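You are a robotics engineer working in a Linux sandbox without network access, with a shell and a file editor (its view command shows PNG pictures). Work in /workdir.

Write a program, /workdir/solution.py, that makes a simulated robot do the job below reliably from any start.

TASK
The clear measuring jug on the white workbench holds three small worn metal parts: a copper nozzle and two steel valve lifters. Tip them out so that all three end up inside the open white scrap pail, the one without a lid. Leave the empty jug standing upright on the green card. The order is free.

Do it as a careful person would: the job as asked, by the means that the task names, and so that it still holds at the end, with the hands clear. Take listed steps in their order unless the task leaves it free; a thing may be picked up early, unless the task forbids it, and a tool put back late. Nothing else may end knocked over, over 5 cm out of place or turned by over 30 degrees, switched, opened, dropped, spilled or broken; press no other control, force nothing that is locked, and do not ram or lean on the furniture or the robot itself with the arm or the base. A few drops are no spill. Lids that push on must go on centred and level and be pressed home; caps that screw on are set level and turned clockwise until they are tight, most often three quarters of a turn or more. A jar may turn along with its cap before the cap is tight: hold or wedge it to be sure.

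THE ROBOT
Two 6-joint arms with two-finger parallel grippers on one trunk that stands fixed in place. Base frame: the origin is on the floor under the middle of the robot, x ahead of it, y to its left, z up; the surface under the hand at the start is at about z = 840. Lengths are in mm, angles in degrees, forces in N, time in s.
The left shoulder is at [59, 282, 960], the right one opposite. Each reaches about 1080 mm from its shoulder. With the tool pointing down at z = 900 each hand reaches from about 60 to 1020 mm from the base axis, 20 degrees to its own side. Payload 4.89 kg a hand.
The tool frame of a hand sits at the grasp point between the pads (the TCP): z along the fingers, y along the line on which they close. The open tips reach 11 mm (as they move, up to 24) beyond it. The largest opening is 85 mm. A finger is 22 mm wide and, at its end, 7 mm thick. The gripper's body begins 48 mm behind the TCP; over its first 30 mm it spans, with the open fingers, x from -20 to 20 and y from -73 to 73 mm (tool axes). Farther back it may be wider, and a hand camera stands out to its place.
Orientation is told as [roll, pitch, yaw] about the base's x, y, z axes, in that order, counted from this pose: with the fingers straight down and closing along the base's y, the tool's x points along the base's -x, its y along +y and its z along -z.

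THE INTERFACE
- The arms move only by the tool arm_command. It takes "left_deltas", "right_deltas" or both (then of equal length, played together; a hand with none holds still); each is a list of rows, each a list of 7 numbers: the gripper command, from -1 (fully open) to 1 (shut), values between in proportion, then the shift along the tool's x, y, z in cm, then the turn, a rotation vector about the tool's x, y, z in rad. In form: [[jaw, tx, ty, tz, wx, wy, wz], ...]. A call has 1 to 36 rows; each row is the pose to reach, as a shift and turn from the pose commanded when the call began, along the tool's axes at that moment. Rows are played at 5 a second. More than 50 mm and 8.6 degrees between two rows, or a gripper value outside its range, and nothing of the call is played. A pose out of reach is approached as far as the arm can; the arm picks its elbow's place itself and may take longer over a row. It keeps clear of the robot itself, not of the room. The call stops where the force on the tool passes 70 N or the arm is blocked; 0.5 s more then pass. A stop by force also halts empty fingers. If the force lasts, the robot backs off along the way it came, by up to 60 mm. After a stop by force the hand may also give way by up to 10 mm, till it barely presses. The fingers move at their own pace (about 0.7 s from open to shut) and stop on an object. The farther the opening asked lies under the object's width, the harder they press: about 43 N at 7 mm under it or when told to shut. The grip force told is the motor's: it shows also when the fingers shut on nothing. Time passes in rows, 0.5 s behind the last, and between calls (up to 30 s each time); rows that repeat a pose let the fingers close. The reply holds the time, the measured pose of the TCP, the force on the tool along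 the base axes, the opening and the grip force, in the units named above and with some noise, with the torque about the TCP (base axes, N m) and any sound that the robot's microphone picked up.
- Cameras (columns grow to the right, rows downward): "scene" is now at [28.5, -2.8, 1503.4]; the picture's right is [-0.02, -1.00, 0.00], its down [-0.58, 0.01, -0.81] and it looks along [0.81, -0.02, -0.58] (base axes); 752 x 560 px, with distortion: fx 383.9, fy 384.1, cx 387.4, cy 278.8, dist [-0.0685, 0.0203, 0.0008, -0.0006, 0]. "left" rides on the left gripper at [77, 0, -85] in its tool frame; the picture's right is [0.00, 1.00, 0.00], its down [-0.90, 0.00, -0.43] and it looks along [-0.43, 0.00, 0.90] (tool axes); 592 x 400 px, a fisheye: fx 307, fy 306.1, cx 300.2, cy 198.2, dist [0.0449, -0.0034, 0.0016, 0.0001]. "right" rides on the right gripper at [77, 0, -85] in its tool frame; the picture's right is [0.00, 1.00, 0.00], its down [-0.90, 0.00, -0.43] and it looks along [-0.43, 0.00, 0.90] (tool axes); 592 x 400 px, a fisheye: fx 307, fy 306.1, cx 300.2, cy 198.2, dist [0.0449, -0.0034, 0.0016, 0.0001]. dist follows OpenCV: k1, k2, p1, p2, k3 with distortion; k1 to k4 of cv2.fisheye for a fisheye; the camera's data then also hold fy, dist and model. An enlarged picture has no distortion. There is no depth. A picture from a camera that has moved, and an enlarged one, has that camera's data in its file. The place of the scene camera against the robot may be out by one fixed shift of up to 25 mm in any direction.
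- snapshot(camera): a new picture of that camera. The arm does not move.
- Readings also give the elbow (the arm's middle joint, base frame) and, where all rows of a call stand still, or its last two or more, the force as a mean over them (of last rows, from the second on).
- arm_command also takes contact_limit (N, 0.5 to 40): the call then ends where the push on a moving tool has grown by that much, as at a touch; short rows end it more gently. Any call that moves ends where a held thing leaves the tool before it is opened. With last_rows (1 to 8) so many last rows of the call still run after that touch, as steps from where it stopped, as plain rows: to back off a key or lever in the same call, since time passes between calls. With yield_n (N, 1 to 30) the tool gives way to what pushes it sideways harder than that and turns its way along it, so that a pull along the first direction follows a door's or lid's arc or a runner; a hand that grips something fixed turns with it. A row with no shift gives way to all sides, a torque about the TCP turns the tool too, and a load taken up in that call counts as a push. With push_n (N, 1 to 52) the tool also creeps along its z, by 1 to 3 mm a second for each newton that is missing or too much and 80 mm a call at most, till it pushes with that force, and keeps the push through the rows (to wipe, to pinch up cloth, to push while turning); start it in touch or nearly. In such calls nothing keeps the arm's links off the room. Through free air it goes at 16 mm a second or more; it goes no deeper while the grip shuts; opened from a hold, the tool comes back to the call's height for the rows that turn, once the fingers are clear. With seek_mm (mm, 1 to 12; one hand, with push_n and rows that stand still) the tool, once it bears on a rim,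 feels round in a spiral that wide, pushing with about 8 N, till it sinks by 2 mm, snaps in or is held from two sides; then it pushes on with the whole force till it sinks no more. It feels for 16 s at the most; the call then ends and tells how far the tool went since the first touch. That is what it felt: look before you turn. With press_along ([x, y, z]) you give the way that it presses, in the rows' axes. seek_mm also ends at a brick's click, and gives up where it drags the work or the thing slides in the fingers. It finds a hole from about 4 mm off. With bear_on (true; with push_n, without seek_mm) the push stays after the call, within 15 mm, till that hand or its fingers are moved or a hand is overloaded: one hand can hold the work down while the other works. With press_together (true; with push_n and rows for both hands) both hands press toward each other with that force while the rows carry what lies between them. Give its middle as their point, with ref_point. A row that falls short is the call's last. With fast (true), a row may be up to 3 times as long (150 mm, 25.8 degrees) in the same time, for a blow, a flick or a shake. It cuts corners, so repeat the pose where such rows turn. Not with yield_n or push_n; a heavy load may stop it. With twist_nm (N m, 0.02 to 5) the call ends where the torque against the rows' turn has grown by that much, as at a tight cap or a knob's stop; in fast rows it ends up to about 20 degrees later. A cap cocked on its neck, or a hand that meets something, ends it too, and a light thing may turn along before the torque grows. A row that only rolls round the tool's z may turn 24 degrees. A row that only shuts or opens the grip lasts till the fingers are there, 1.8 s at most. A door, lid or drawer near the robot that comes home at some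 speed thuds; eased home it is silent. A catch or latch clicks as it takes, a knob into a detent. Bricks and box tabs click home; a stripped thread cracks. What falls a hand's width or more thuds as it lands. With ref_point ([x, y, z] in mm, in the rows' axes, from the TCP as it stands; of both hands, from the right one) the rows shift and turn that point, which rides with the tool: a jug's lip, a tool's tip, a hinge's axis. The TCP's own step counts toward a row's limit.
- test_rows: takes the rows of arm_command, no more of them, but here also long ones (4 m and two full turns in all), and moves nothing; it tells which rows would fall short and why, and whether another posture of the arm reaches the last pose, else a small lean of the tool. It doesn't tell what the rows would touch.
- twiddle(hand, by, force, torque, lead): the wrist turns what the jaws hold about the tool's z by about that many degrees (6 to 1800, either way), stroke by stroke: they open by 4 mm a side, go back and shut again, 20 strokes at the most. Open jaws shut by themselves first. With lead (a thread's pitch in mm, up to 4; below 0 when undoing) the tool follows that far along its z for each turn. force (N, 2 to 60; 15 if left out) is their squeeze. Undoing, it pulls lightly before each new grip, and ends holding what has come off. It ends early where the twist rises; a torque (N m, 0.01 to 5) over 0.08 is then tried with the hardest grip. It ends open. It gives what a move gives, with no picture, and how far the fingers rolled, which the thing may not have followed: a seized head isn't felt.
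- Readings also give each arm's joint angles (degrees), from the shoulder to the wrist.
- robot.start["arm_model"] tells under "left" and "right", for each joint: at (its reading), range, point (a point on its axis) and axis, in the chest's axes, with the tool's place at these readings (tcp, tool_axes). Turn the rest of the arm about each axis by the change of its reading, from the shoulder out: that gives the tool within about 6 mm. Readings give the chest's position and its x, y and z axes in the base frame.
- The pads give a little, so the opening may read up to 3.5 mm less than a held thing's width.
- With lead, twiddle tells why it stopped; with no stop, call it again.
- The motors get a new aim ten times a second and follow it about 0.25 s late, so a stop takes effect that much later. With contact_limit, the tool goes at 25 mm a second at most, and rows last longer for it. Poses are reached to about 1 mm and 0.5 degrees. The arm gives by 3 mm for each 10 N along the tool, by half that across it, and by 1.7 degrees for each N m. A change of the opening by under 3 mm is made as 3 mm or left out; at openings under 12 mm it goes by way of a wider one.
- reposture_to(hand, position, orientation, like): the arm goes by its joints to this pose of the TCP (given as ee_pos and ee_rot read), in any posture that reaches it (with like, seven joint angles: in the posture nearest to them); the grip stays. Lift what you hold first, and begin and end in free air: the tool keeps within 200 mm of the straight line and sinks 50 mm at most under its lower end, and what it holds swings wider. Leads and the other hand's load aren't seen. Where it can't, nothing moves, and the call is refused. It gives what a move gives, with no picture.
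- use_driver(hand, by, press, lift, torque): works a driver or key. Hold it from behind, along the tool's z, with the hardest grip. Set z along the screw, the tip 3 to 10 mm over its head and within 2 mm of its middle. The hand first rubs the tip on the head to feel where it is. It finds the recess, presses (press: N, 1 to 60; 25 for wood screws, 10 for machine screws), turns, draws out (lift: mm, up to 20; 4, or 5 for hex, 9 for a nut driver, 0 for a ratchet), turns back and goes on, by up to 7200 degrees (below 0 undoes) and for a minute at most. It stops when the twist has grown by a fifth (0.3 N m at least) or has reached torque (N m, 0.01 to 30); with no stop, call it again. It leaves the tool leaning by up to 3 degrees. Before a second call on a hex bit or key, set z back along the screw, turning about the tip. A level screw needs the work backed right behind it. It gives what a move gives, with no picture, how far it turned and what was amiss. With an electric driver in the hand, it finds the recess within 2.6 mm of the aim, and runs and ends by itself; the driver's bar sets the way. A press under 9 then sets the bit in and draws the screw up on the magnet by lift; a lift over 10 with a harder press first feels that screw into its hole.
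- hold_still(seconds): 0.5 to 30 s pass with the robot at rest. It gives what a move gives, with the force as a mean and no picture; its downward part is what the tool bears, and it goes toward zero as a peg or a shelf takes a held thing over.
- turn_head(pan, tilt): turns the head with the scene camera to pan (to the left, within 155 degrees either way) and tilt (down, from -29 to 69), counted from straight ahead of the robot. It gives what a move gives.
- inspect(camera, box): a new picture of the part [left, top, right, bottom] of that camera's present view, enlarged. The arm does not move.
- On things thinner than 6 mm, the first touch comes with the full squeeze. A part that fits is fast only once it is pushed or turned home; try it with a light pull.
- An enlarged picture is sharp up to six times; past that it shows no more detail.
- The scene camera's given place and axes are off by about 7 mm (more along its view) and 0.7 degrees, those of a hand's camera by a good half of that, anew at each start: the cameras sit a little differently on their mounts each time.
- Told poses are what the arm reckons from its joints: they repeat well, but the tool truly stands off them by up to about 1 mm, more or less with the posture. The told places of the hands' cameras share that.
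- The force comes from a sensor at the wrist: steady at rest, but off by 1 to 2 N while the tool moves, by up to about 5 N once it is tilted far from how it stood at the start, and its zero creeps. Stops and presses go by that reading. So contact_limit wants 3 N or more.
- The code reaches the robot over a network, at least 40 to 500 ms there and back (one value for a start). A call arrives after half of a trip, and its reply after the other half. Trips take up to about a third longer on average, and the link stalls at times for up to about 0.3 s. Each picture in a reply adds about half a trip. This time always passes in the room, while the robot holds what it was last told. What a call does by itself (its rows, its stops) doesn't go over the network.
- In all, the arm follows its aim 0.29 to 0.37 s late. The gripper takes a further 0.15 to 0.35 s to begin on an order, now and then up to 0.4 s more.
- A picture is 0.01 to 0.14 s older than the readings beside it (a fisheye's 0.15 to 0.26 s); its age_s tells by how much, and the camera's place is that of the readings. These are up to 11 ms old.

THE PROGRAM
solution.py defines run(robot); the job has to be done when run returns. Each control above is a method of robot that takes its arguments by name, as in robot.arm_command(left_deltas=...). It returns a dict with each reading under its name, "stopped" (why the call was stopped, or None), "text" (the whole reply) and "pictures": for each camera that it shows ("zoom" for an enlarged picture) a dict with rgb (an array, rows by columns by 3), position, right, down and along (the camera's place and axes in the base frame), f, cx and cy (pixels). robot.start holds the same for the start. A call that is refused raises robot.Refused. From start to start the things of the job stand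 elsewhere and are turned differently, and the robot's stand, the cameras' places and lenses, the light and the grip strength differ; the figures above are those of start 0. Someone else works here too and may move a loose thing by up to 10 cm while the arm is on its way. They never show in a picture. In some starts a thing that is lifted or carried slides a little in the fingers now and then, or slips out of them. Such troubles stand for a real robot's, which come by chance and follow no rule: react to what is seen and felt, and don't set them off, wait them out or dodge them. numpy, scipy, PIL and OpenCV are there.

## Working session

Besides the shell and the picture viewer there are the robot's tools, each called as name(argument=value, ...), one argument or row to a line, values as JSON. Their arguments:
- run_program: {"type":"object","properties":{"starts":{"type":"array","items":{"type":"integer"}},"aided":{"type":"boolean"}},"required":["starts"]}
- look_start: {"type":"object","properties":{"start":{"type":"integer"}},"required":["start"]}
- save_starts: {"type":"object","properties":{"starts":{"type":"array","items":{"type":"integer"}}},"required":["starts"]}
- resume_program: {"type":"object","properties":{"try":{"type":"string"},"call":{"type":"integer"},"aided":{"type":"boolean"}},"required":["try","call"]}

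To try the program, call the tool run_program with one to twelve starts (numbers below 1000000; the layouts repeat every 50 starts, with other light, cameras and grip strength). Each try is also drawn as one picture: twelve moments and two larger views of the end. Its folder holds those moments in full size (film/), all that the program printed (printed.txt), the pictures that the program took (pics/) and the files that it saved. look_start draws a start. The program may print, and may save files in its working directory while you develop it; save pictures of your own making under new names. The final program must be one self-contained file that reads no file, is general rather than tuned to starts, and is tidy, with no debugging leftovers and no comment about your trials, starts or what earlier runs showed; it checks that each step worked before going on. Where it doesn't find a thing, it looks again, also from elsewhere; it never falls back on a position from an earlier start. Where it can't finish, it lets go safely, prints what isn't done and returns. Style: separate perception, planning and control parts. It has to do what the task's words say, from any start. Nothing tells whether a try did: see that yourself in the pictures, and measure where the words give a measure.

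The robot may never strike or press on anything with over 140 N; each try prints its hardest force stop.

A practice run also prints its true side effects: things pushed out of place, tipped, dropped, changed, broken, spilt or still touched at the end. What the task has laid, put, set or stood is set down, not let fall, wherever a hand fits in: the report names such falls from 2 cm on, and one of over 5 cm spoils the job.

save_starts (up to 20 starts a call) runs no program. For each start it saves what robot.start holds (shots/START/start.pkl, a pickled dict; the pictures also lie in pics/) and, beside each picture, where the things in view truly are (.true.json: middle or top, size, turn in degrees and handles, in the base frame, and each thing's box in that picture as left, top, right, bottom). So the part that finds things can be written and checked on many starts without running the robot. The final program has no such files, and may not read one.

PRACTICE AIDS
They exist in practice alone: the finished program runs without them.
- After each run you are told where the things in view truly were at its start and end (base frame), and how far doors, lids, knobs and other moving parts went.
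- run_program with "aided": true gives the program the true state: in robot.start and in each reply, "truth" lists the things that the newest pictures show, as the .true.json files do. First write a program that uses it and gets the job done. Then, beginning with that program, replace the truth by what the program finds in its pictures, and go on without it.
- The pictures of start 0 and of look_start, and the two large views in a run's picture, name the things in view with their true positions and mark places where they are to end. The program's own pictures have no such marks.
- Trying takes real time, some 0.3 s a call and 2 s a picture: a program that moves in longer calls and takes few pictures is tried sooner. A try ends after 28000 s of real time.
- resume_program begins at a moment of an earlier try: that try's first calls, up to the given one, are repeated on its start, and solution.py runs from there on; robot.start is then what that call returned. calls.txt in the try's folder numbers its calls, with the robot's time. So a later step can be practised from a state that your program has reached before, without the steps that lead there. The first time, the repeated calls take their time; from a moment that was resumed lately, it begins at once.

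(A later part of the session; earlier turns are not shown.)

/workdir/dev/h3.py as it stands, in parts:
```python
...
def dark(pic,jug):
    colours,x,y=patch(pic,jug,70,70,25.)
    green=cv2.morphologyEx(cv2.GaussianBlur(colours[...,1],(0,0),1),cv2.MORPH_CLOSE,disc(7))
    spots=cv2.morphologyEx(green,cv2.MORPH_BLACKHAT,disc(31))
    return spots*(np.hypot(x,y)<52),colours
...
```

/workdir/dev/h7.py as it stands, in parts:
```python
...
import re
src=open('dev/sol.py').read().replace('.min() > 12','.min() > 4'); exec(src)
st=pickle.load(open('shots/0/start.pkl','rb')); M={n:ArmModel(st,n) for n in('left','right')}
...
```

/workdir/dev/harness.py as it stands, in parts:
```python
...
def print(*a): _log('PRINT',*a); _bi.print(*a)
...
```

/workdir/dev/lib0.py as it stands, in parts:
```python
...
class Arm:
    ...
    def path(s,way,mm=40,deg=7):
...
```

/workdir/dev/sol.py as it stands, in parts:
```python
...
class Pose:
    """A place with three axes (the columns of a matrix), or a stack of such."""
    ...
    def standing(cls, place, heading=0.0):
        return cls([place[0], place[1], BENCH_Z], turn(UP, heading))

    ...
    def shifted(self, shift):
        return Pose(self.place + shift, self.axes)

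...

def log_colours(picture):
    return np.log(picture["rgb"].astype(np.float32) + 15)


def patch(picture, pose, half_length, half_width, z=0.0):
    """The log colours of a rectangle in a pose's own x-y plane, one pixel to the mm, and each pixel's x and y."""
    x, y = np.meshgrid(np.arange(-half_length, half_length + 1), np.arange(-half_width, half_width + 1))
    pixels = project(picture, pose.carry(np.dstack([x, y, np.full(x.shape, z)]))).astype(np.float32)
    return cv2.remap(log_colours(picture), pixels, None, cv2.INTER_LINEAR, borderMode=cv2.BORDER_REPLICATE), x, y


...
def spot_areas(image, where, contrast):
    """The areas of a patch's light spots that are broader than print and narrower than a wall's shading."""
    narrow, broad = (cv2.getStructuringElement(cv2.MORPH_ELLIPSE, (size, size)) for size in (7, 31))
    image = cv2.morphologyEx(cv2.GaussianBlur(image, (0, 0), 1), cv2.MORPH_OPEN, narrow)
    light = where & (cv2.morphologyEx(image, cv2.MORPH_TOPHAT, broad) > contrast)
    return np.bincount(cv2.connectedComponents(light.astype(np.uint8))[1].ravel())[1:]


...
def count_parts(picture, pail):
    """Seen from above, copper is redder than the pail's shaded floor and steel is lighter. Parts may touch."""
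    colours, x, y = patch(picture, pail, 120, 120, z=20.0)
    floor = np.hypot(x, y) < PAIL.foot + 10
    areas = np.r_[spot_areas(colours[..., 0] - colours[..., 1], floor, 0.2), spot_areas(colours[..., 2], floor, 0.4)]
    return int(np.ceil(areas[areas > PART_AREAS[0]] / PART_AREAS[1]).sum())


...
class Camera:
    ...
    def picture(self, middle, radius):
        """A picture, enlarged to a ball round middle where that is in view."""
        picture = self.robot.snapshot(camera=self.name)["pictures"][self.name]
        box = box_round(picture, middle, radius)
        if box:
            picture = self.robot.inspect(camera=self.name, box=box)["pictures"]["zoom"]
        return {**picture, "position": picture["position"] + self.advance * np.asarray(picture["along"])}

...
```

run_program(
  starts=[200043,210047,220009,230014,240020,250023,260027,270032,280037,290041,300045,310048],
)

```text
start 200043: the program ran to its end; ended at 162 s after 84 calls; force stops 0; side effects: none; picture: runs/035_start200043/film.png
truly, at the start (base frame, mm): torch nozzle middle [785.0, 99.0, 870.0], turned -45.0 degrees; white scrap pail middle [1011.0, -7.0, 937.0], turned -117.0 degrees; valve lifter middle [772.0, 147.0, 869.0], turned -45.0 degrees; valve lifter middle [815.0, 133.0, 869.0], turned -45.0 degrees; measuring jug middle [782.0, 138.0, 912.0], turned 135.0 degrees; green parts card middle [774.0, -24.0, 840.0], turned -53.0 degrees
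truly, at the end (base frame, mm): torch nozzle middle [976.0, -17.0, 852.0], turned 20.0 degrees; white scrap pail middle [1010.0, -8.0, 937.0], turned -117.0 degrees; valve lifter middle [1008.0, -65.0, 868.0], turned 90.0 degrees; valve lifter middle [1031.0, -64.0, 868.0], turned 1.0 degrees; measuring jug middle [782.0, -9.0, 913.0], turned 83.0 degrees; green parts card middle [774.0, -25.0, 840.0], turned -53.0 degrees; black bottle cap middle [927.0, 312.0, 1152.0], turned -82.0 degrees
Stopped: the jug is empty, but the pail shows only 2 of the 3 parts.
Not done: the parts aren't all tipped into the pail.

start 210047: the program ran to its end; ended at 135 s after 90 calls; force stops 0; side effects: none; picture: runs/035_start210047/film.png
truly, at the start (base frame, mm): torch nozzle middle [749.0, 135.0, 870.0], turned -45.0 degrees; white scrap pail middle [975.0, 29.0, 937.0], turned -117.0 degrees; valve lifter middle [737.0, 183.0, 869.0], turned -45.0 degrees; valve lifter middle [779.0, 169.0, 869.0], turned -45.0 degrees; measuring jug middle [746.0, 173.0, 912.0], turned 135.0 degrees; green parts card middle [656.0, 5.0, 840.0], turned -12.0 degrees
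truly, at the end (base frame, mm): torch nozzle middle [971.0, 21.0, 852.0], turned -10.0 degrees; white scrap pail middle [968.0, 16.0, 937.0], turned -116.0 degrees; valve lifter middle [1005.0, 11.0, 853.0], turned -7.0 degrees; valve lifter middle [939.0, 68.0, 853.0], turned -61.0 degrees; measuring jug middle [657.0, 14.0, 913.0], turned 80.0 degrees; green parts card middle [656.0, 5.0, 840.0], turned -12.0 degrees; black bottle cap middle [891.0, 347.0, 1152.0], turned -82.0 degrees
truly, parts that move: engine fan turns from 0 (shut) to 360 (open) degrees: -0 at the start, -0 to -0 on the way, -0 at the end
Done: the parts lie in the pail and the jug stands on the card.

start 220009: the program ran to its end; ended at 127 s after 84 calls; force stops 0; side effects: none; picture: runs/035_start220009/film.png
truly, at the start (base frame, mm): torch nozzle middle [714.0, 170.0, 870.0], turned -45.0 degrees; white scrap pail middle [940.0, 64.0, 937.0], turned -117.0 degrees; valve lifter middle [701.0, 218.0, 869.0], turned -45.0 degrees; valve lifter middle [744.0, 204.0, 869.0], turned -45.0 degrees; measuring jug middle [711.0, 209.0, 912.0], turned 135.0 degrees; green parts card middle [619.0, -24.0, 840.0], turned 88.0 degrees
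truly, at the end (base frame, mm): torch nozzle middle [930.0, 10.0, 852.0], turned 28.0 degrees; white scrap pail middle [942.0, 53.0, 937.0], turned -114.0 degrees; valve lifter middle [968.0, 55.0, 853.0], turned -26.0 degrees; valve lifter middle [987.0, 18.0, 853.0], turned -41.0 degrees; measuring jug middle [619.0, -14.0, 913.0], turned 76.0 degrees; green parts card middle [619.0, -24.0, 840.0], turned 88.0 degrees; black bottle cap middle [856.0, 382.0, 1152.0], turned -82.0 degrees; cola bottle middle [856.0, 382.0, 992.0], turned -82.0 degrees
truly, parts that move: first aid cabinet door turns from 0 (shut) to 105 (open) degrees: 0 at the start, 0 to 0 on the way, 0 at the end; engine fan turns from 0 (shut) to 360 (open) degrees: -0 at the start, -0 to -0 on the way, -0 at the end
Done: the parts lie in the pail and the jug stands on the card.

start 230014: the program ran to its end; ended at 127 s after 84 calls; force stops 0; side effects: none; picture: runs/035_start230014/film.png
truly, at the start (base frame, mm): torch nozzle middle [714.0, 170.0, 870.0], turned -45.0 degrees; white scrap pail middle [940.0, 64.0, 937.0], turned -117.0 degrees; valve lifter middle [701.0, 218.0, 869.0], turned -45.0 degrees; valve lifter middle [744.0, 204.0, 869.0], turned -45.0 degrees; measuring jug middle [711.0, 208.0, 912.0], turned 135.0 degrees; green parts card middle [473.0, 37.0, 840.0], turned 66.0 degrees
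truly, at the end (base frame, mm): torch nozzle middle [892.0, 55.0, 852.0], turned -174.0 degrees; white scrap pail middle [939.0, 58.0, 937.0], turned -117.0 degrees; valve lifter middle [915.0, 3.0, 868.0], turned 39.0 degrees; valve lifter middle [944.0, -5.0, 868.0], turned 29.0 degrees; measuring jug middle [475.0, 47.0, 913.0], turned 75.0 degrees; green parts card middle [473.0, 37.0, 840.0], turned 66.0 degrees; black bottle cap middle [856.0, 382.0, 1152.0], turned -82.0 degrees; cola bottle middle [856.0, 382.0, 992.0], turned -82.0 degrees
truly, parts that move: first aid cabinet door turns from 0 (shut) to 105 (open) degrees: 0 at the start, 0 to 0 on the way, 0 at the end; engine fan turns from 0 (shut) to 360 (open) degrees: -0 at the start, -0 to -0 on the way, -0 at the end
Done: the parts lie in the pail and the jug stands on the card.

start 240020: the program ran to its end; ended at 131 s after 84 calls; force stops 0; side effects: none; picture: runs/035_start240020/film.png
truly, at the start (base frame, mm): torch nozzle middle [749.0, 205.0, 870.0], turned -45.0 degrees; white scrap pail middle [975.0, 99.0, 937.0], turned -117.0 degrees; valve lifter middle [737.0, 253.0, 869.0], turned -45.0 degrees; valve lifter middle [779.0, 239.0, 869.0], turned -45.0 degrees; measuring jug middle [746.0, 244.0, 912.0], turned 135.0 degrees; green parts card middle [685.0, -46.0, 840.0], turned 15.0 degrees
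truly, at the end (base frame, mm): torch nozzle middle [926.0, 92.0, 852.0], turned 7.0 degrees; white scrap pail middle [975.0, 99.0, 937.0], turned -117.0 degrees; valve lifter middle [948.0, 56.0, 868.0], turned 76.0 degrees; valve lifter middle [971.0, 45.0, 870.0], turned 28.0 degrees; measuring jug middle [690.0, -34.0, 913.0], turned 76.0 degrees; green parts card middle [685.0, -46.0, 840.0], turned 15.0 degrees; black bottle cap middle [891.0, 418.0, 1152.0], turned -82.0 degrees
truly, parts that move: first aid cabinet door turns from 0 (shut) to 105 (open) degrees: 0 at the start, 0 to 0 on the way, 0 at the end
Done: the parts lie in the pail and the jug stands on the card.

start 250023: the program ran to its end; ended at 150 s after 84 calls; force stops 0; side effects: none; picture: runs/035_start250023/film.png
truly, at the start (base frame, mm): torch nozzle middle [714.0, 170.0, 870.0], turned -45.0 degrees; white scrap pail middle [940.0, 64.0, 937.0], turned -117.0 degrees; valve lifter middle [701.0, 218.0, 869.0], turned -45.0 degrees; valve lifter middle [744.0, 204.0, 869.0], turned -45.0 degrees; measuring jug middle [711.0, 209.0, 912.0], turned 135.0 degrees; green parts card middle [549.0, -38.0, 840.0], turned -156.0 degrees
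truly, at the end (base frame, mm): torch nozzle middle [904.0, 71.0, 852.0], turned 74.0 degrees; white scrap pail middle [941.0, 48.0, 937.0], turned -117.0 degrees; valve lifter middle [930.0, 5.0, 853.0], turned 32.0 degrees; valve lifter middle [954.0, 37.0, 853.0], turned 111.0 degrees; measuring jug middle [551.0, -34.0, 913.0], turned 73.0 degrees; green parts card middle [549.0, -38.0, 840.0], turned -156.0 degrees; black bottle cap middle [856.0, 382.0, 1152.0], turned -82.0 degrees; cola bottle middle [856.0, 382.0, 992.0], turned -82.0 degrees
truly, parts that move: first aid cabinet door turns from 0 (shut) to 105 (open) degrees: 0 at the start, 0 to 0 on the way, 0 at the end; engine fan turns from 0 (shut) to 360 (open) degrees: -0 at the start, -0 to -0 on the way, -0 at the end
Done: the parts lie in the pail and the jug stands on the card.

start 260027: the program ran to its end; ended at 134 s after 84 calls; force stops 0; side effects: none; picture: runs/035_start260027/film.png
truly, at the start (base frame, mm): torch nozzle middle [750.0, 134.0, 870.0], turned -45.0 degrees; white scrap pail middle [975.0, 28.0, 937.0], turned -117.0 degrees; valve lifter middle [737.0, 182.0, 869.0], turned -45.0 degrees; valve lifter middle [779.0, 168.0, 869.0], turned -45.0 degrees; measuring jug middle [746.0, 173.0, 912.0], turned 135.0 degrees; green parts card middle [596.0, 21.0, 840.0], turned 175.0 degrees
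truly, at the end (base frame, mm): torch nozzle middle [955.0, 61.0, 852.0], turned 145.0 degrees; white scrap pail middle [972.0, 14.0, 937.0], turned -118.0 degrees; valve lifter middle [958.0, 15.0, 853.0], turned -17.0 degrees; valve lifter middle [981.0, -8.0, 853.0], turned -9.0 degrees; measuring jug middle [597.0, 29.0, 913.0], turned 77.0 degrees; green parts card middle [596.0, 20.0, 840.0], turned 175.0 degrees; black bottle cap middle [892.0, 347.0, 1152.0], turned -82.0 degrees
truly, parts that move: engine fan turns from 0 (shut) to 360 (open) degrees: -0 at the start, -0 to -0 on the way, -0 at the end
Done: the parts lie in the pail and the jug stands on the card.

start 270032: the program ran to its end; ended at 125 s after 84 calls; force stops 0; side effects: none; picture: runs/035_start270032/film.png
truly, at the start (base frame, mm): torch nozzle middle [714.0, 170.0, 870.0], turned -45.0 degrees; white scrap pail middle [940.0, 64.0, 937.0], turned -117.0 degrees; valve lifter middle [701.0, 218.0, 869.0], turned -45.0 degrees; valve lifter middle [744.0, 204.0, 869.0], turned -45.0 degrees; measuring jug middle [711.0, 209.0, 912.0], turned 135.0 degrees; green parts card middle [597.0, 19.0, 840.0], turned -109.0 degrees
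truly, at the end (base frame, mm): torch nozzle middle [956.0, 77.0, 852.0], turned 6.0 degrees; white scrap pail middle [939.0, 57.0, 937.0], turned -117.0 degrees; valve lifter middle [915.0, 30.0, 853.0], turned -126.0 degrees; valve lifter middle [987.0, 74.0, 853.0], turned -7.0 degrees; measuring jug middle [600.0, 31.0, 913.0], turned 80.0 degrees; green parts card middle [597.0, 19.0, 840.0], turned -109.0 degrees; black bottle cap middle [856.0, 382.0, 1152.0], turned -82.0 degrees; cola bottle middle [856.0, 382.0, 992.0], turned -82.0 degrees
truly, parts that move: first aid cabinet door turns from 0 (shut) to 105 (open) degrees: 0 at the start, 0 to 0 on the way, 0 at the end
Done: the parts lie in the pail and the jug stands on the card.

start 280037: the program ran to its end; ended at 125 s after 84 calls; force stops 0; side effects: none; picture: runs/035_start280037/film.png
truly, at the start (base frame, mm): torch nozzle middle [749.0, 135.0, 870.0], turned -45.0 degrees; white scrap pail middle [975.0, 29.0, 937.0], turned -117.0 degrees; valve lifter middle [737.0, 183.0, 869.0], turned -45.0 degrees; valve lifter middle [779.0, 169.0, 869.0], turned -45.0 degrees; measuring jug middle [746.0, 173.0, 912.0], turned 135.0 degrees; green parts card middle [537.0, 29.0, 840.0], turned -143.0 degrees
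truly, at the end (base frame, mm): torch nozzle middle [938.0, 15.0, 852.0], turned -25.0 degrees; white scrap pail middle [980.0, 11.0, 937.0], turned -115.0 degrees; valve lifter middle [959.0, -6.0, 853.0], turned 159.0 degrees; valve lifter middle [1002.0, -29.0, 853.0], turned 69.0 degrees; measuring jug middle [538.0, 36.0, 913.0], turned 78.0 degrees; green parts card middle [537.0, 29.0, 840.0], turned -143.0 degrees; black bottle cap middle [891.0, 347.0, 1152.0], turned -82.0 degrees
truly, parts that move: engine fan turns from 0 (shut) to 360 (open) degrees: -0 at the start, -0 to -0 on the way, -0 at the end
Done: the parts lie in the pail and the jug stands on the card.

start 290041: the program ran to its end; ended at 157 s after 84 calls; force stops 0; side effects: none; picture: runs/035_start290041/film.png
truly, at the start (base frame, mm): torch nozzle middle [714.0, 170.0, 870.0], turned -45.0 degrees; white scrap pail middle [940.0, 64.0, 937.0], turned -117.0 degrees; valve lifter middle [701.0, 218.0, 869.0], turned -45.0 degrees; valve lifter middle [744.0, 204.0, 869.0], turned -45.0 degrees; measuring jug middle [711.0, 208.0, 912.0], turned 135.0 degrees; green parts card middle [629.0, 81.0, 840.0], turned -16.0 degrees
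truly, at the end (base frame, mm): torch nozzle middle [900.0, 82.0, 852.0], turned 4.0 degrees; white scrap pail middle [939.0, 63.0, 937.0], turned -117.0 degrees; valve lifter middle [894.0, 33.0, 853.0], turned 39.0 degrees; valve lifter middle [958.0, 97.0, 853.0], turned -10.0 degrees; measuring jug middle [632.0, 94.0, 913.0], turned 88.0 degrees; green parts card middle [629.0, 81.0, 840.0], turned -16.0 degrees; black bottle cap middle [856.0, 382.0, 1152.0], turned -82.0 degrees; cola bottle middle [856.0, 382.0, 992.0], turned -82.0 degrees
truly, parts that move: first aid cabinet door turns from 0 (shut) to 105 (open) degrees: 0 at the start, 0 to 0 on the way, 0 at the end
Done: the parts lie in the pail and the jug stands on the card.

start 300045: the program ran to its end; ended at 137 s after 84 calls; force stops 0; side effects: none; picture: runs/035_start300045/film.png
truly, at the start (base frame, mm): torch nozzle middle [714.0, 170.0, 870.0], turned -45.0 degrees; white scrap pail middle [940.0, 64.0, 937.0], turned -117.0 degrees; valve lifter middle [701.0, 218.0, 869.0], turned -45.0 degrees; valve lifter middle [744.0, 204.0, 869.0], turned -45.0 degrees; measuring jug middle [711.0, 209.0, 912.0], turned 135.0 degrees; green parts card middle [589.0, -51.0, 840.0], turned 43.0 degrees
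truly, at the end (base frame, mm): torch nozzle middle [972.0, 12.0, 852.0], turned 118.0 degrees; white scrap pail middle [930.0, 48.0, 937.0], turned -116.0 degrees; valve lifter middle [909.0, 50.0, 853.0], turned 77.0 degrees; valve lifter middle [961.0, 40.0, 853.0], turned -77.0 degrees; measuring jug middle [587.0, -51.0, 913.0], turned 73.0 degrees; green parts card middle [589.0, -51.0, 840.0], turned 43.0 degrees; black bottle cap middle [856.0, 382.0, 1152.0], turned -82.0 degrees; cola bottle middle [856.0, 382.0, 992.0], turned -82.0 degrees
truly, parts that move: first aid cabinet door turns from 0 (shut) to 105 (open) degrees: 0 at the start, 0 to 0 on the way, 0 at the end
Done: the parts lie in the pail and the jug stands on the card.

start 310048: the program ran to its end; ended at 125 s after 84 calls; force stops 0; side effects: none; picture: runs/035_start310048/film.png
truly, at the start (base frame, mm): torch nozzle middle [714.0, 170.0, 870.0], turned -45.0 degrees; white scrap pail middle [940.0, 64.0, 937.0], turned -117.0 degrees; valve lifter middle [701.0, 218.0, 869.0], turned -45.0 degrees; valve lifter middle [744.0, 204.0, 869.0], turned -45.0 degrees; measuring jug middle [711.0, 208.0, 912.0], turned 135.0 degrees; green parts card middle [554.0, -20.0, 840.0], turned -34.0 degrees
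truly, at the end (base frame, mm): torch nozzle middle [983.0, 52.0, 852.0], turned 115.0 degrees; white scrap pail middle [938.0, 55.0, 937.0], turned -114.0 degrees; valve lifter middle [937.0, 67.0, 853.0], turned -133.0 degrees; valve lifter middle [892.0, 57.0, 853.0], turned 140.0 degrees; measuring jug middle [556.0, -9.0, 913.0], turned 73.0 degrees; green parts card middle [554.0, -20.0, 840.0], turned -34.0 degrees; black bottle cap middle [856.0, 382.0, 1152.0], turned -82.0 degrees; cola bottle middle [856.0, 382.0, 992.0], turned -82.0 degrees
truly, parts that move: first aid cabinet door turns from 0 (shut) to 105 (open) degrees: 0 at the start, 0 to 0 on the way, 0 at the end; engine fan turns from 0 (shut) to 360 (open) degrees: -0 at the start, -0 to -0 on the way, -0 at the end
Done: the parts lie in the pail and the jug stands on the card.
```

```bash
cd /workdir && cat > dev/y10.py <<'E'
import json, numpy as np, sys, glob, cv2
sys.path.insert(0,'dev')
import sol as S
from PIL import Image, ImageDraw
PAILS={200043:(1010,-8),210047:(968,16),220009:(942,53),230014:(939,58),240020:(975,99),250023:(941,48),260027:(972,14),270032:(939,57),280037:(980,11),290041:(939,63),300045:(930,48),310048:(938,55)}
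def load(s):
    f=sorted(glob.glob(f'runs/035_start{s}/pics/*_zoom.json'))[-1]
    p=json.load(open(f)); p['rgb']=np.array(Image.open(f[:-4]+'png').convert('RGB'))
    for k in ('position','right','down','along'): p[k]=np.array(p[k],float)
    return p,S.Pose.standing(PAILS[s])
if __name__=='__main__':
    rows=[]
    for s in (200043,230014,240020):
        p,pail=load(s)
        c,x,y=S.patch(p,pail,120,120,z=20.0); fl=np.hypot(x,y)<87
        print(s,S.count_parts(p,pail),[sorted(a for a in S.spot_areas(c[...,2],fl,t).tolist() if a>20) for t in (.3,.4,.5,.6,.7)])
        d=lambda n:cv2.getStructuringElement(cv2.MORPH_ELLIPSE,(n,n))
        g=cv2.morphologyEx(cv2.morphologyEx(cv2.GaussianBlur(c[...,2],(0,0),1),cv2.MORPH_OPEN,d(7)),cv2.MORPH_TOPHAT,d(31))
        a=np.clip(np.exp(c-np.median(c[fl],0))*70,0,255).astype(np.uint8)
        m=np.repeat(((g>0.4)&fl)[...,None],3,2).astype(np.uint8)*255
        rows.append(np.hstack([cv2.resize(p['rgb'],(482,482)),cv2.resize(a,(482,482)),cv2.resize(m,(482,482),interpolation=0)]))
    Image.fromarray(np.vstack(rows)).save('v/standing.png')
E
python3 dev/y10.py
```

```text
200043 2 [[1040], [937], [435, 441], [411, 422], [389, 405]]
230014 3 [[126, 524, 593], [492, 527], [458, 481], [410, 417], [325, 367]]
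240020 3 [[360, 704], [117, 161, 313], [268], [170], []]
```

View /workdir/v/standing.png

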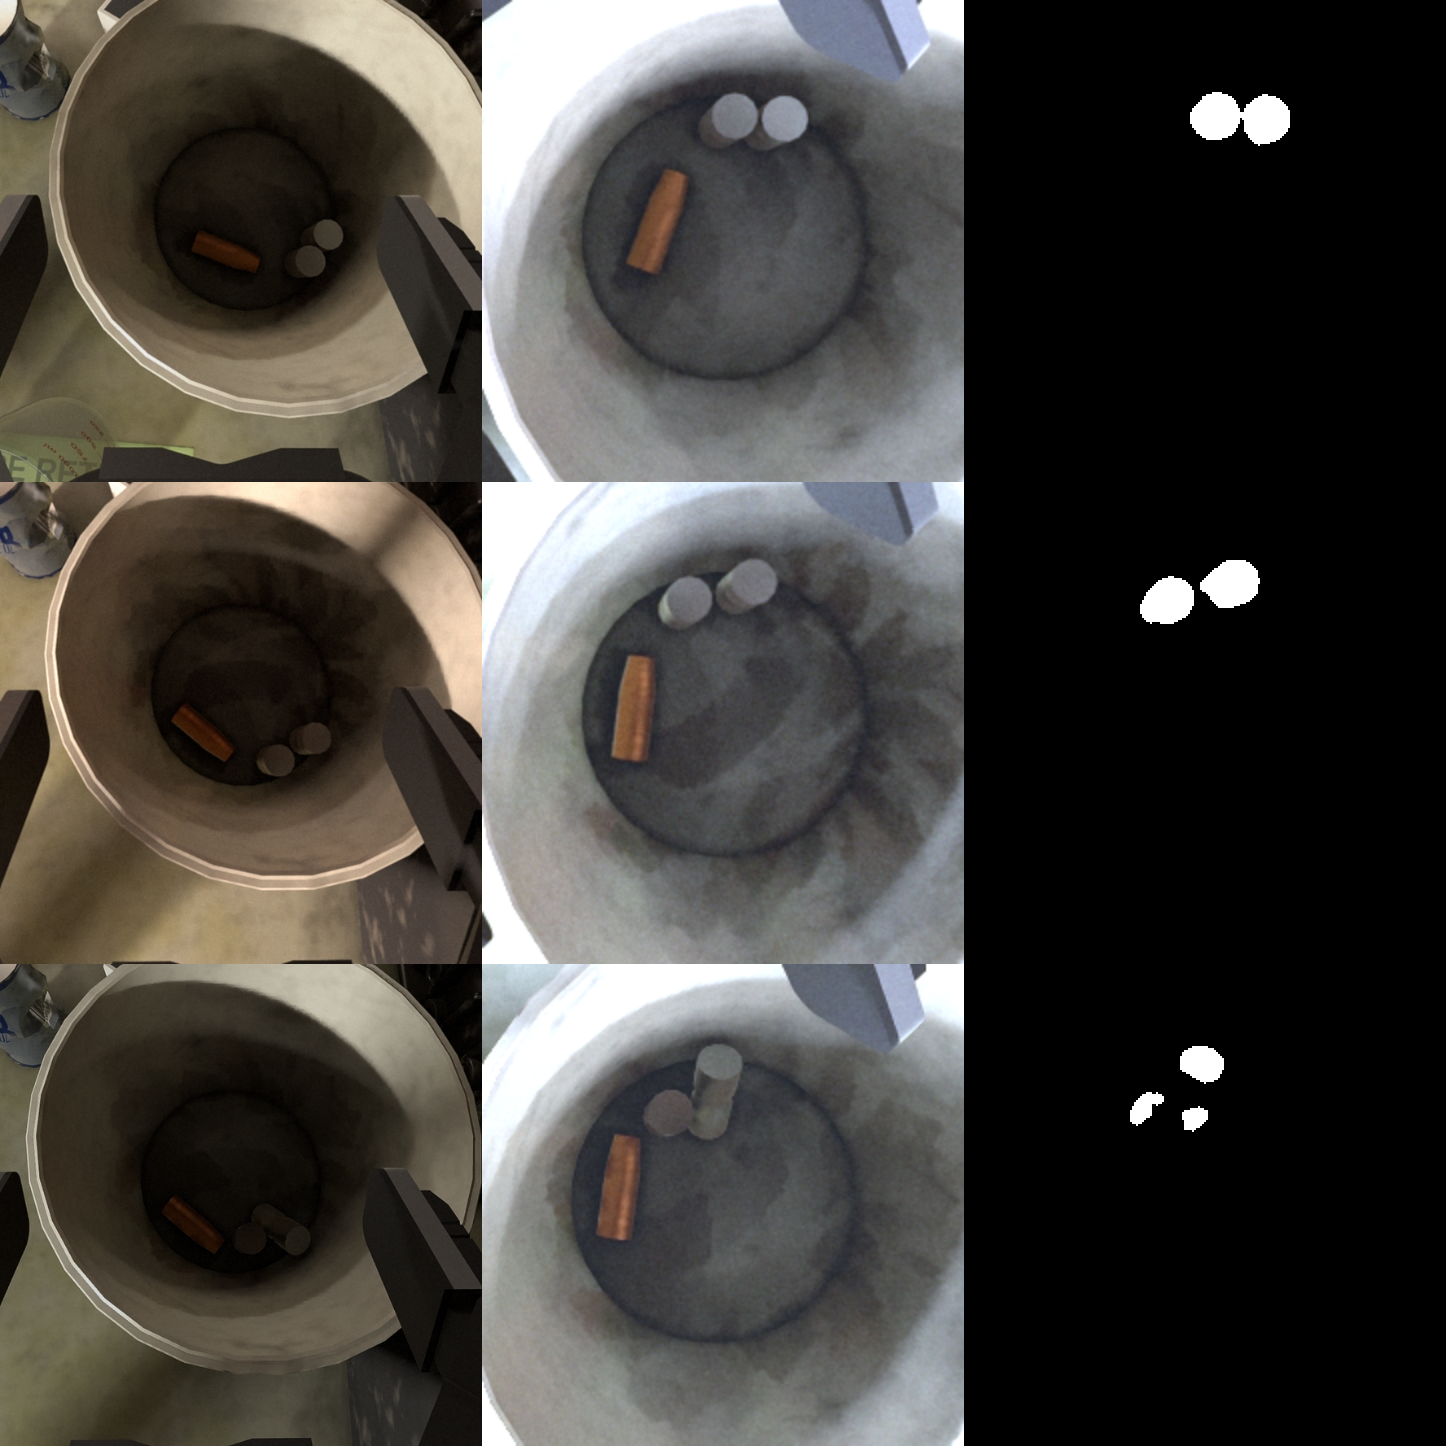

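```bash
cd /workdir && python3 - <<'E'
s=open('dev/sol.py').read()
def rep(a,b):
    global s
    assert s.count(a)==1,(s.count(a),a)
    s=s.replace(a,b)
rep('''def log_colours(picture):
    return np.log(picture["rgb"].astype(np.float32) + 15)


def patch(picture, pose, half_length, half_width, z=0.0):
''','''def log_colours(picture, pedestal=15):
    """Contrasts of these hardly depend on the light. The pedestal damps the grain, and with it all that is dark."""
    return np.log(picture["rgb"].astype(np.float32) + pedestal)


def patch(picture, pose, half_length, half_width, z=0.0, pedestal=15):
''')
rep('''    return cv2.remap(log_colours(picture), pixels, None, cv2.INTER_LINEAR, borderMode=cv2.BORDER_REPLICATE), x, y
''','''    colours = log_colours(picture, pedestal)
    return cv2.remap(colours, pixels, None, cv2.INTER_LINEAR, borderMode=cv2.BORDER_REPLICATE), x, y
''')
rep('''    light = where & (cv2.morphologyEx(image, cv2.MORPH_TOPHAT, broad) > contrast)
    return np.bincount(cv2.connectedComponents(light.astype(np.uint8))[1].ravel())[1:]
''','''    light = np.uint8(cv2.morphologyEx(image, cv2.MORPH_TOPHAT, broad) > contrast)
    light = cv2.morphologyEx(light, cv2.MORPH_OPEN, narrow) * where
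    return np.bincount(cv2.connectedComponents(light)[1].ravel())[1:]
''')
rep('120, 120, z=20.0)','120, 120, z=20.0, pedestal=3)')
open('dev/sol.py','w').write(s)
E
cat > dev/y11.py <<'E'
import pickle, numpy as np, sys, glob, cv2
sys.path.insert(0,'dev')
import sol as S, y10
def data():
    for f in sorted(glob.glob('runs/*/peek.pkl')):
        p,place,axes,T=pickle.load(open(f,'rb')); p['rgb']=cv2.imdecode(p['jpg'],1)
        yield f.split('/')[1][9:],p,S.Pose(place,axes)
    for s in y10.PAILS: yield (str(s),*y10.load(s))
if __name__=='__main__':
  for n,p,pail in data():
    c,x,y=S.patch(p,pail,120,120,z=20.0,pedestal=3); fl=np.hypot(x,y)<87
    big=lambda a:sorted(a.tolist(),reverse=True)
    print(n.ljust(7),'floor',np.median(np.exp(c[fl][:,2])-3).round(),'cu',[big(S.spot_areas(c[...,0]-c[...,1],fl,t)) for t in (0.3,)],'st',*[big(S.spot_areas(c[...,2],fl,t)) for t in (0.5,0.6,0.7,0.8)])
E
python3 dev/y11.py
```

```text
110018  floor 11.0 cu [[978]] st [3107, 543, 318, 146, 104] [1772, 1072, 90, 74, 47, 45, 33, 33] [1043, 957, 370, 154] [997, 901, 263]
120044  floor 11.0 cu [[980]] st [1029, 445, 258, 182, 174] [1005, 426, 190] [983, 415, 140] [961, 379, 82]
301     floor 11.0 cu [[858]] st [2162, 475, 442, 362, 337, 312, 271, 201, 53, 45] [1104, 1000, 292, 197, 167, 90, 85, 79, 76, 70, 40] [1072, 962, 228, 59, 51, 33] [1051, 919, 116]
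302     floor 9.0 cu [[1101]] st [1084, 1043, 326, 224, 219, 206, 134, 129, 85, 62, 45, 2] [1044, 1003, 140, 116, 108, 75, 45] [997, 960, 61, 45] [940, 908]
303     floor 11.0 cu [[940]] st [1713, 1050, 283, 69, 33] [1139, 1019, 394, 98, 80] [1057, 991, 267, 42, 40] [1035, 970]
304     floor 8.0 cu [[991]] st [1058, 1012, 831, 765, 249, 118, 72, 69, 50] [1029, 979, 195, 113, 112, 80, 79, 66, 54] [997, 956, 134] [973, 933, 54]
305     floor 8.0 cu [[1041]] st [1123, 1025, 227, 136, 97, 64, 42, 33] [1092, 994, 106, 33] [1063, 964, 70] [1033, 932]
306     floor 9.0 cu [[1020]] st [1352, 1061, 1055, 296, 258, 223, 169, 100, 54, 51, 33] [1034, 1028, 1004, 187, 115, 82, 45, 40, 40] [984, 951, 431, 70, 67, 54, 33] [946, 881]
307     floor 9.0 cu [[1035]] st [1094, 1025, 162, 33] [1071, 999, 138] [1044, 978, 88] [1011, 943, 45]
308     floor 8.0 cu [[1042]] st [1534, 1100, 1041, 482, 393, 236, 66, 62, 51, 33, 5] [1070, 1001, 590, 532, 207, 172, 67, 60, 42, 40, 33, 33] [1045, 982, 364, 145, 145, 66, 33] [1024, 958, 208, 42]
60012   floor 8.0 cu [[1035]] st [1143, 1084, 512, 197, 144, 85, 52, 45, 42] [1098, 1041, 96, 64, 45] [1071, 1010] [1049, 959]
70043   floor 9.0 cu [[744]] st [1066, 1030] [1046, 1008] [1016, 984] [997, 953]
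200043  floor 11.0 cu [[945]] st [1109, 785, 301, 96, 48, 33] [1050, 222, 143, 118, 40, 40] [1010, 63] [959]
210047  floor 13.0 cu [[915]] st [1109, 1049, 351, 164, 152, 151, 74, 62] [1075, 996, 228, 87, 71] [1035, 927, 61] [1001, 846]
220009  floor 7.0 cu [[908]] st [1008, 1006, 520, 290, 167, 141, 98, 47, 33, 33] [980, 967, 422, 144, 130, 88] [949, 933, 295, 82, 65] [909, 899, 124]
230014  floor 10.0 cu [[880]] st [649, 546, 178, 75, 40, 10, 3] [627, 532] [601, 510] [556, 492]
240020  floor 7.0 cu [[937]] st [1288, 33] [1211] [1157] [670, 372]
250023  floor 10.0 cu [[962]] st [2093, 153, 126, 122, 76, 66, 65, 51, 50, 40] [1029, 996, 70] [1002, 951] [979, 896]
260027  floor 7.0 cu [[948]] st [998, 987, 314, 33] [960, 959, 210] [936, 930, 143] [914, 899, 65]
270032  floor 9.0 cu [[1002]] st [1470, 1007, 131, 97] [1034, 970, 298, 64] [972, 941, 196] [926, 906, 72]
280037  floor 12.0 cu [[915]] st [1886, 1035, 568, 307, 77] [1618, 995, 311, 158, 33, 33] [959, 911, 443, 221, 109] [929, 878, 342, 49, 42, 33]
290041  floor 11.0 cu [[868]] st [1055, 1041, 251, 241, 171, 158, 129, 76, 68] [1018, 1013, 122, 90, 54, 40] [980, 977] [951, 929]
300045  floor 7.0 cu [[1055]] st [2095, 130, 74, 58, 45] [2024] [1950] [996, 862]
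310048  floor 9.0 cu [[1007]] st [2055, 367, 229, 217, 138, 60, 57] [2001, 216, 99, 54] [999, 938, 152] [976, 916, 64]
```

```bash
cd /workdir && cat > dev/y12.py <<'E'
import numpy as np, sys, cv2
sys.path.insert(0,'dev')
import sol as S, y11
D=list(y11.data())
rng=np.random.default_rng(0)
for ped in (3,8,15):
  for ch in (1,2):
    res=[]
    for t in np.arange(0.15,0.8,0.05):
        bad=[];ok=0;N=0
        for n,p,pail in D:
            for sh in ([0,0,0],[8,8,0],[-8,-8,0]):
                c,x,y=S.patch(p,pail.shifted(np.array(sh)),120,120,z=20.0,pedestal=ped); fl=np.hypot(x,y)<87
                v=c[...,ch] if ch==2 else 2*c[...,2]-c[...,0]
                a=S.spot_areas(np.maximum(v,np.median(v[np.hypot(x,y)<70])),fl,t)
                k=int(np.ceil(a[a>150]/1300).sum()); N+=1; ok+=k==2
                if k!=2: bad.append(n+('+' if k>2 else '-'))
        res.append(f'{t:.2f}:{N-ok}'+(str(sorted(set(bad))) if 0<len(set(bad))<3 else ''))
    print(ped,'blue' if ch==2 else '2b-r',*res)
E
python3 dev/y12.py
```

```text
3 2b-r 0.15:72 0.20:71 0.25:63 0.30:60 0.35:48 0.40:35 0.45:22 0.50:16 0.55:10 0.60:11 0.65:13 0.70:12 0.75:12
3 blue 0.15:72 0.20:63 0.25:59 0.30:38 0.35:19 0.40:20 0.45:13 0.50:6['220009+', '240020-'] 0.55:8 0.60:10 0.65:14 0.70:14 0.75:18
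8 2b-r 0.15:68 0.20:57 0.25:43 0.30:28 0.35:14 0.40:10 0.45:12 0.50:11 0.55:15 0.60:20 0.65:23 0.70:29 0.75:36
8 blue 0.15:66 0.20:49 0.25:25 0.30:20 0.35:10 0.40:7 0.45:9 0.50:13 0.55:18 0.60:27 0.65:28 0.70:37 0.75:51
15 2b-r 0.15:47 0.20:27 0.25:12 0.30:10 0.35:12 0.40:18 0.45:21 0.50:26 0.55:38 0.60:56 0.65:68 0.70:72 0.75:72
15 blue 0.15:46 0.20:24 0.25:13 0.30:5['220009+', '240020-'] 0.35:11 0.40:17 0.45:20 0.50:26 0.55:43 0.60:61 0.65:69 0.70:72 0.75:72
```

```bash
cd /workdir && cat > dev/y13.py <<'E'
import numpy as np, sys, cv2
sys.path.insert(0,'dev')
import sol as S, y11
D=list(y11.data())
d=lambda n:cv2.getStructuringElement(cv2.MORPH_ELLIPSE,(n,n))
for ped in (3,8,15,25):
  T=[]
  for n,p,pail in D:
    for sh in ([0,0,0],[8,8,0],[-8,-8,0]):
        c,x,y=S.patch(p,pail.shifted(np.array(sh)),120,120,z=20.0,pedestal=ped); fl=np.hypot(x,y)<87
        g=cv2.morphologyEx(cv2.morphologyEx(cv2.GaussianBlur(c[...,2],(0,0),1),cv2.MORPH_OPEN,d(7)),cv2.MORPH_TOPHAT,d(31))
        T.append((n,g,fl))
  for op in (7,11,15):
   for rel in (0,1):
    res=[]
    for t in np.arange(0.2,1.0,0.05):
        bad=[]
        for n,g,fl in T:
            tt=t*np.sort(g[fl])[-200] if rel else t
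            m=cv2.morphologyEx(np.uint8(g>tt),cv2.MORPH_OPEN,d(op))*fl
            a=np.bincount(cv2.connectedComponents(m)[1].ravel())[1:]
            k=int(np.ceil(a[a>150]/1300).sum())
            if k!=2: bad.append(n+('+' if k>2 else '-'))
        if len(bad)<8: res.append(f'{t:.2f}:{len(bad)}'+(','.join(['']+sorted(set(bad))) if 0<len(set(bad))<3 else ''))
    print(ped,op,'rel' if rel else 'abs',*res)
E
python3 dev/y13.py
```

```text
3 7 abs 0.90:3,280037+ 0.95:0
3 7 rel 0.50:6,110018+,240020- 0.55:3,240020- 0.60:6,240020-,306+ 0.65:3,120044- 0.75:3,120044-
3 11 abs 0.85:6,240020+,280037+ 0.90:0 0.95:3,306+
3 11 rel 0.45:6,110018+,280037+ 0.50:0 0.55:6,300045+,306+
3 15 abs 0.70:6,240020+,280037+ 0.75:3,280037+ 0.80:3,280037+ 0.85:3,306+ 0.90:3,302+
3 15 rel 0.40:6,240020-,280037+ 0.45:3,302+ 0.50:3,250023+
8 7 abs 0.60:0 0.65:3,240020- 0.70:6,240020-,306+ 0.75:3,240020- 0.80:3,240020- 0.85:6,120044-,240020- 0.90:6,120044-,240020-
8 7 rel 0.45:6,110018+,240020- 0.50:3,240020- 0.55:3,306+ 0.60:3,306+ 0.65:6,240020+,301+ 0.70:6,120044-,290041+
8 11 abs 0.50:6,240020+,280037+ 0.55:3,280037+ 0.60:3,240020-
8 11 rel 0.40:3,280037+ 0.45:0 0.55:3,250023+
8 15 abs 0.45:3,280037+ 0.50:3,280037+ 0.55:6,240020-,306+
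8 15 rel 0.35:6,240020-,280037+ 0.40:0
15 7 abs 0.40:3,200043- 0.45:3,240020- 0.50:6,240020-,306+ 0.55:6,240020-,70043+ 0.60:6,120044-,240020-
15 7 rel 0.40:6,110018+,240020- 0.45:3,240020- 0.50:0 0.55:3,306+ 0.60:3,240020+ 0.65:6,290041+,301+
15 11 abs 0.35:6,200043-,280037+ 0.40:3,240020- 0.55:6,220009+,240020-
15 11 rel 0.35:6,110018+,280037+ 0.40:0 0.45:3,302+ 0.55:3,240020+
15 15 abs 0.30:3,280037+ 0.35:3,240020-
15 15 rel 0.35:0
25 7 abs 0.30:6,200043-,240020- 0.35:6,240020-,306+ 0.40:3,240020- 0.45:6,120044-,240020-
25 7 rel 0.40:3,240020- 0.45:0 0.50:3,306+ 0.55:6,240020+,306+ 0.60:3,240020+
25 11 abs 0.30:6,240020-,306+
25 11 rel 0.35:0 0.40:0 0.50:3,250023+
25 15 abs 0.20:6,200043-,280037+
25 15 rel 0.30:6,220009+,280037+
```

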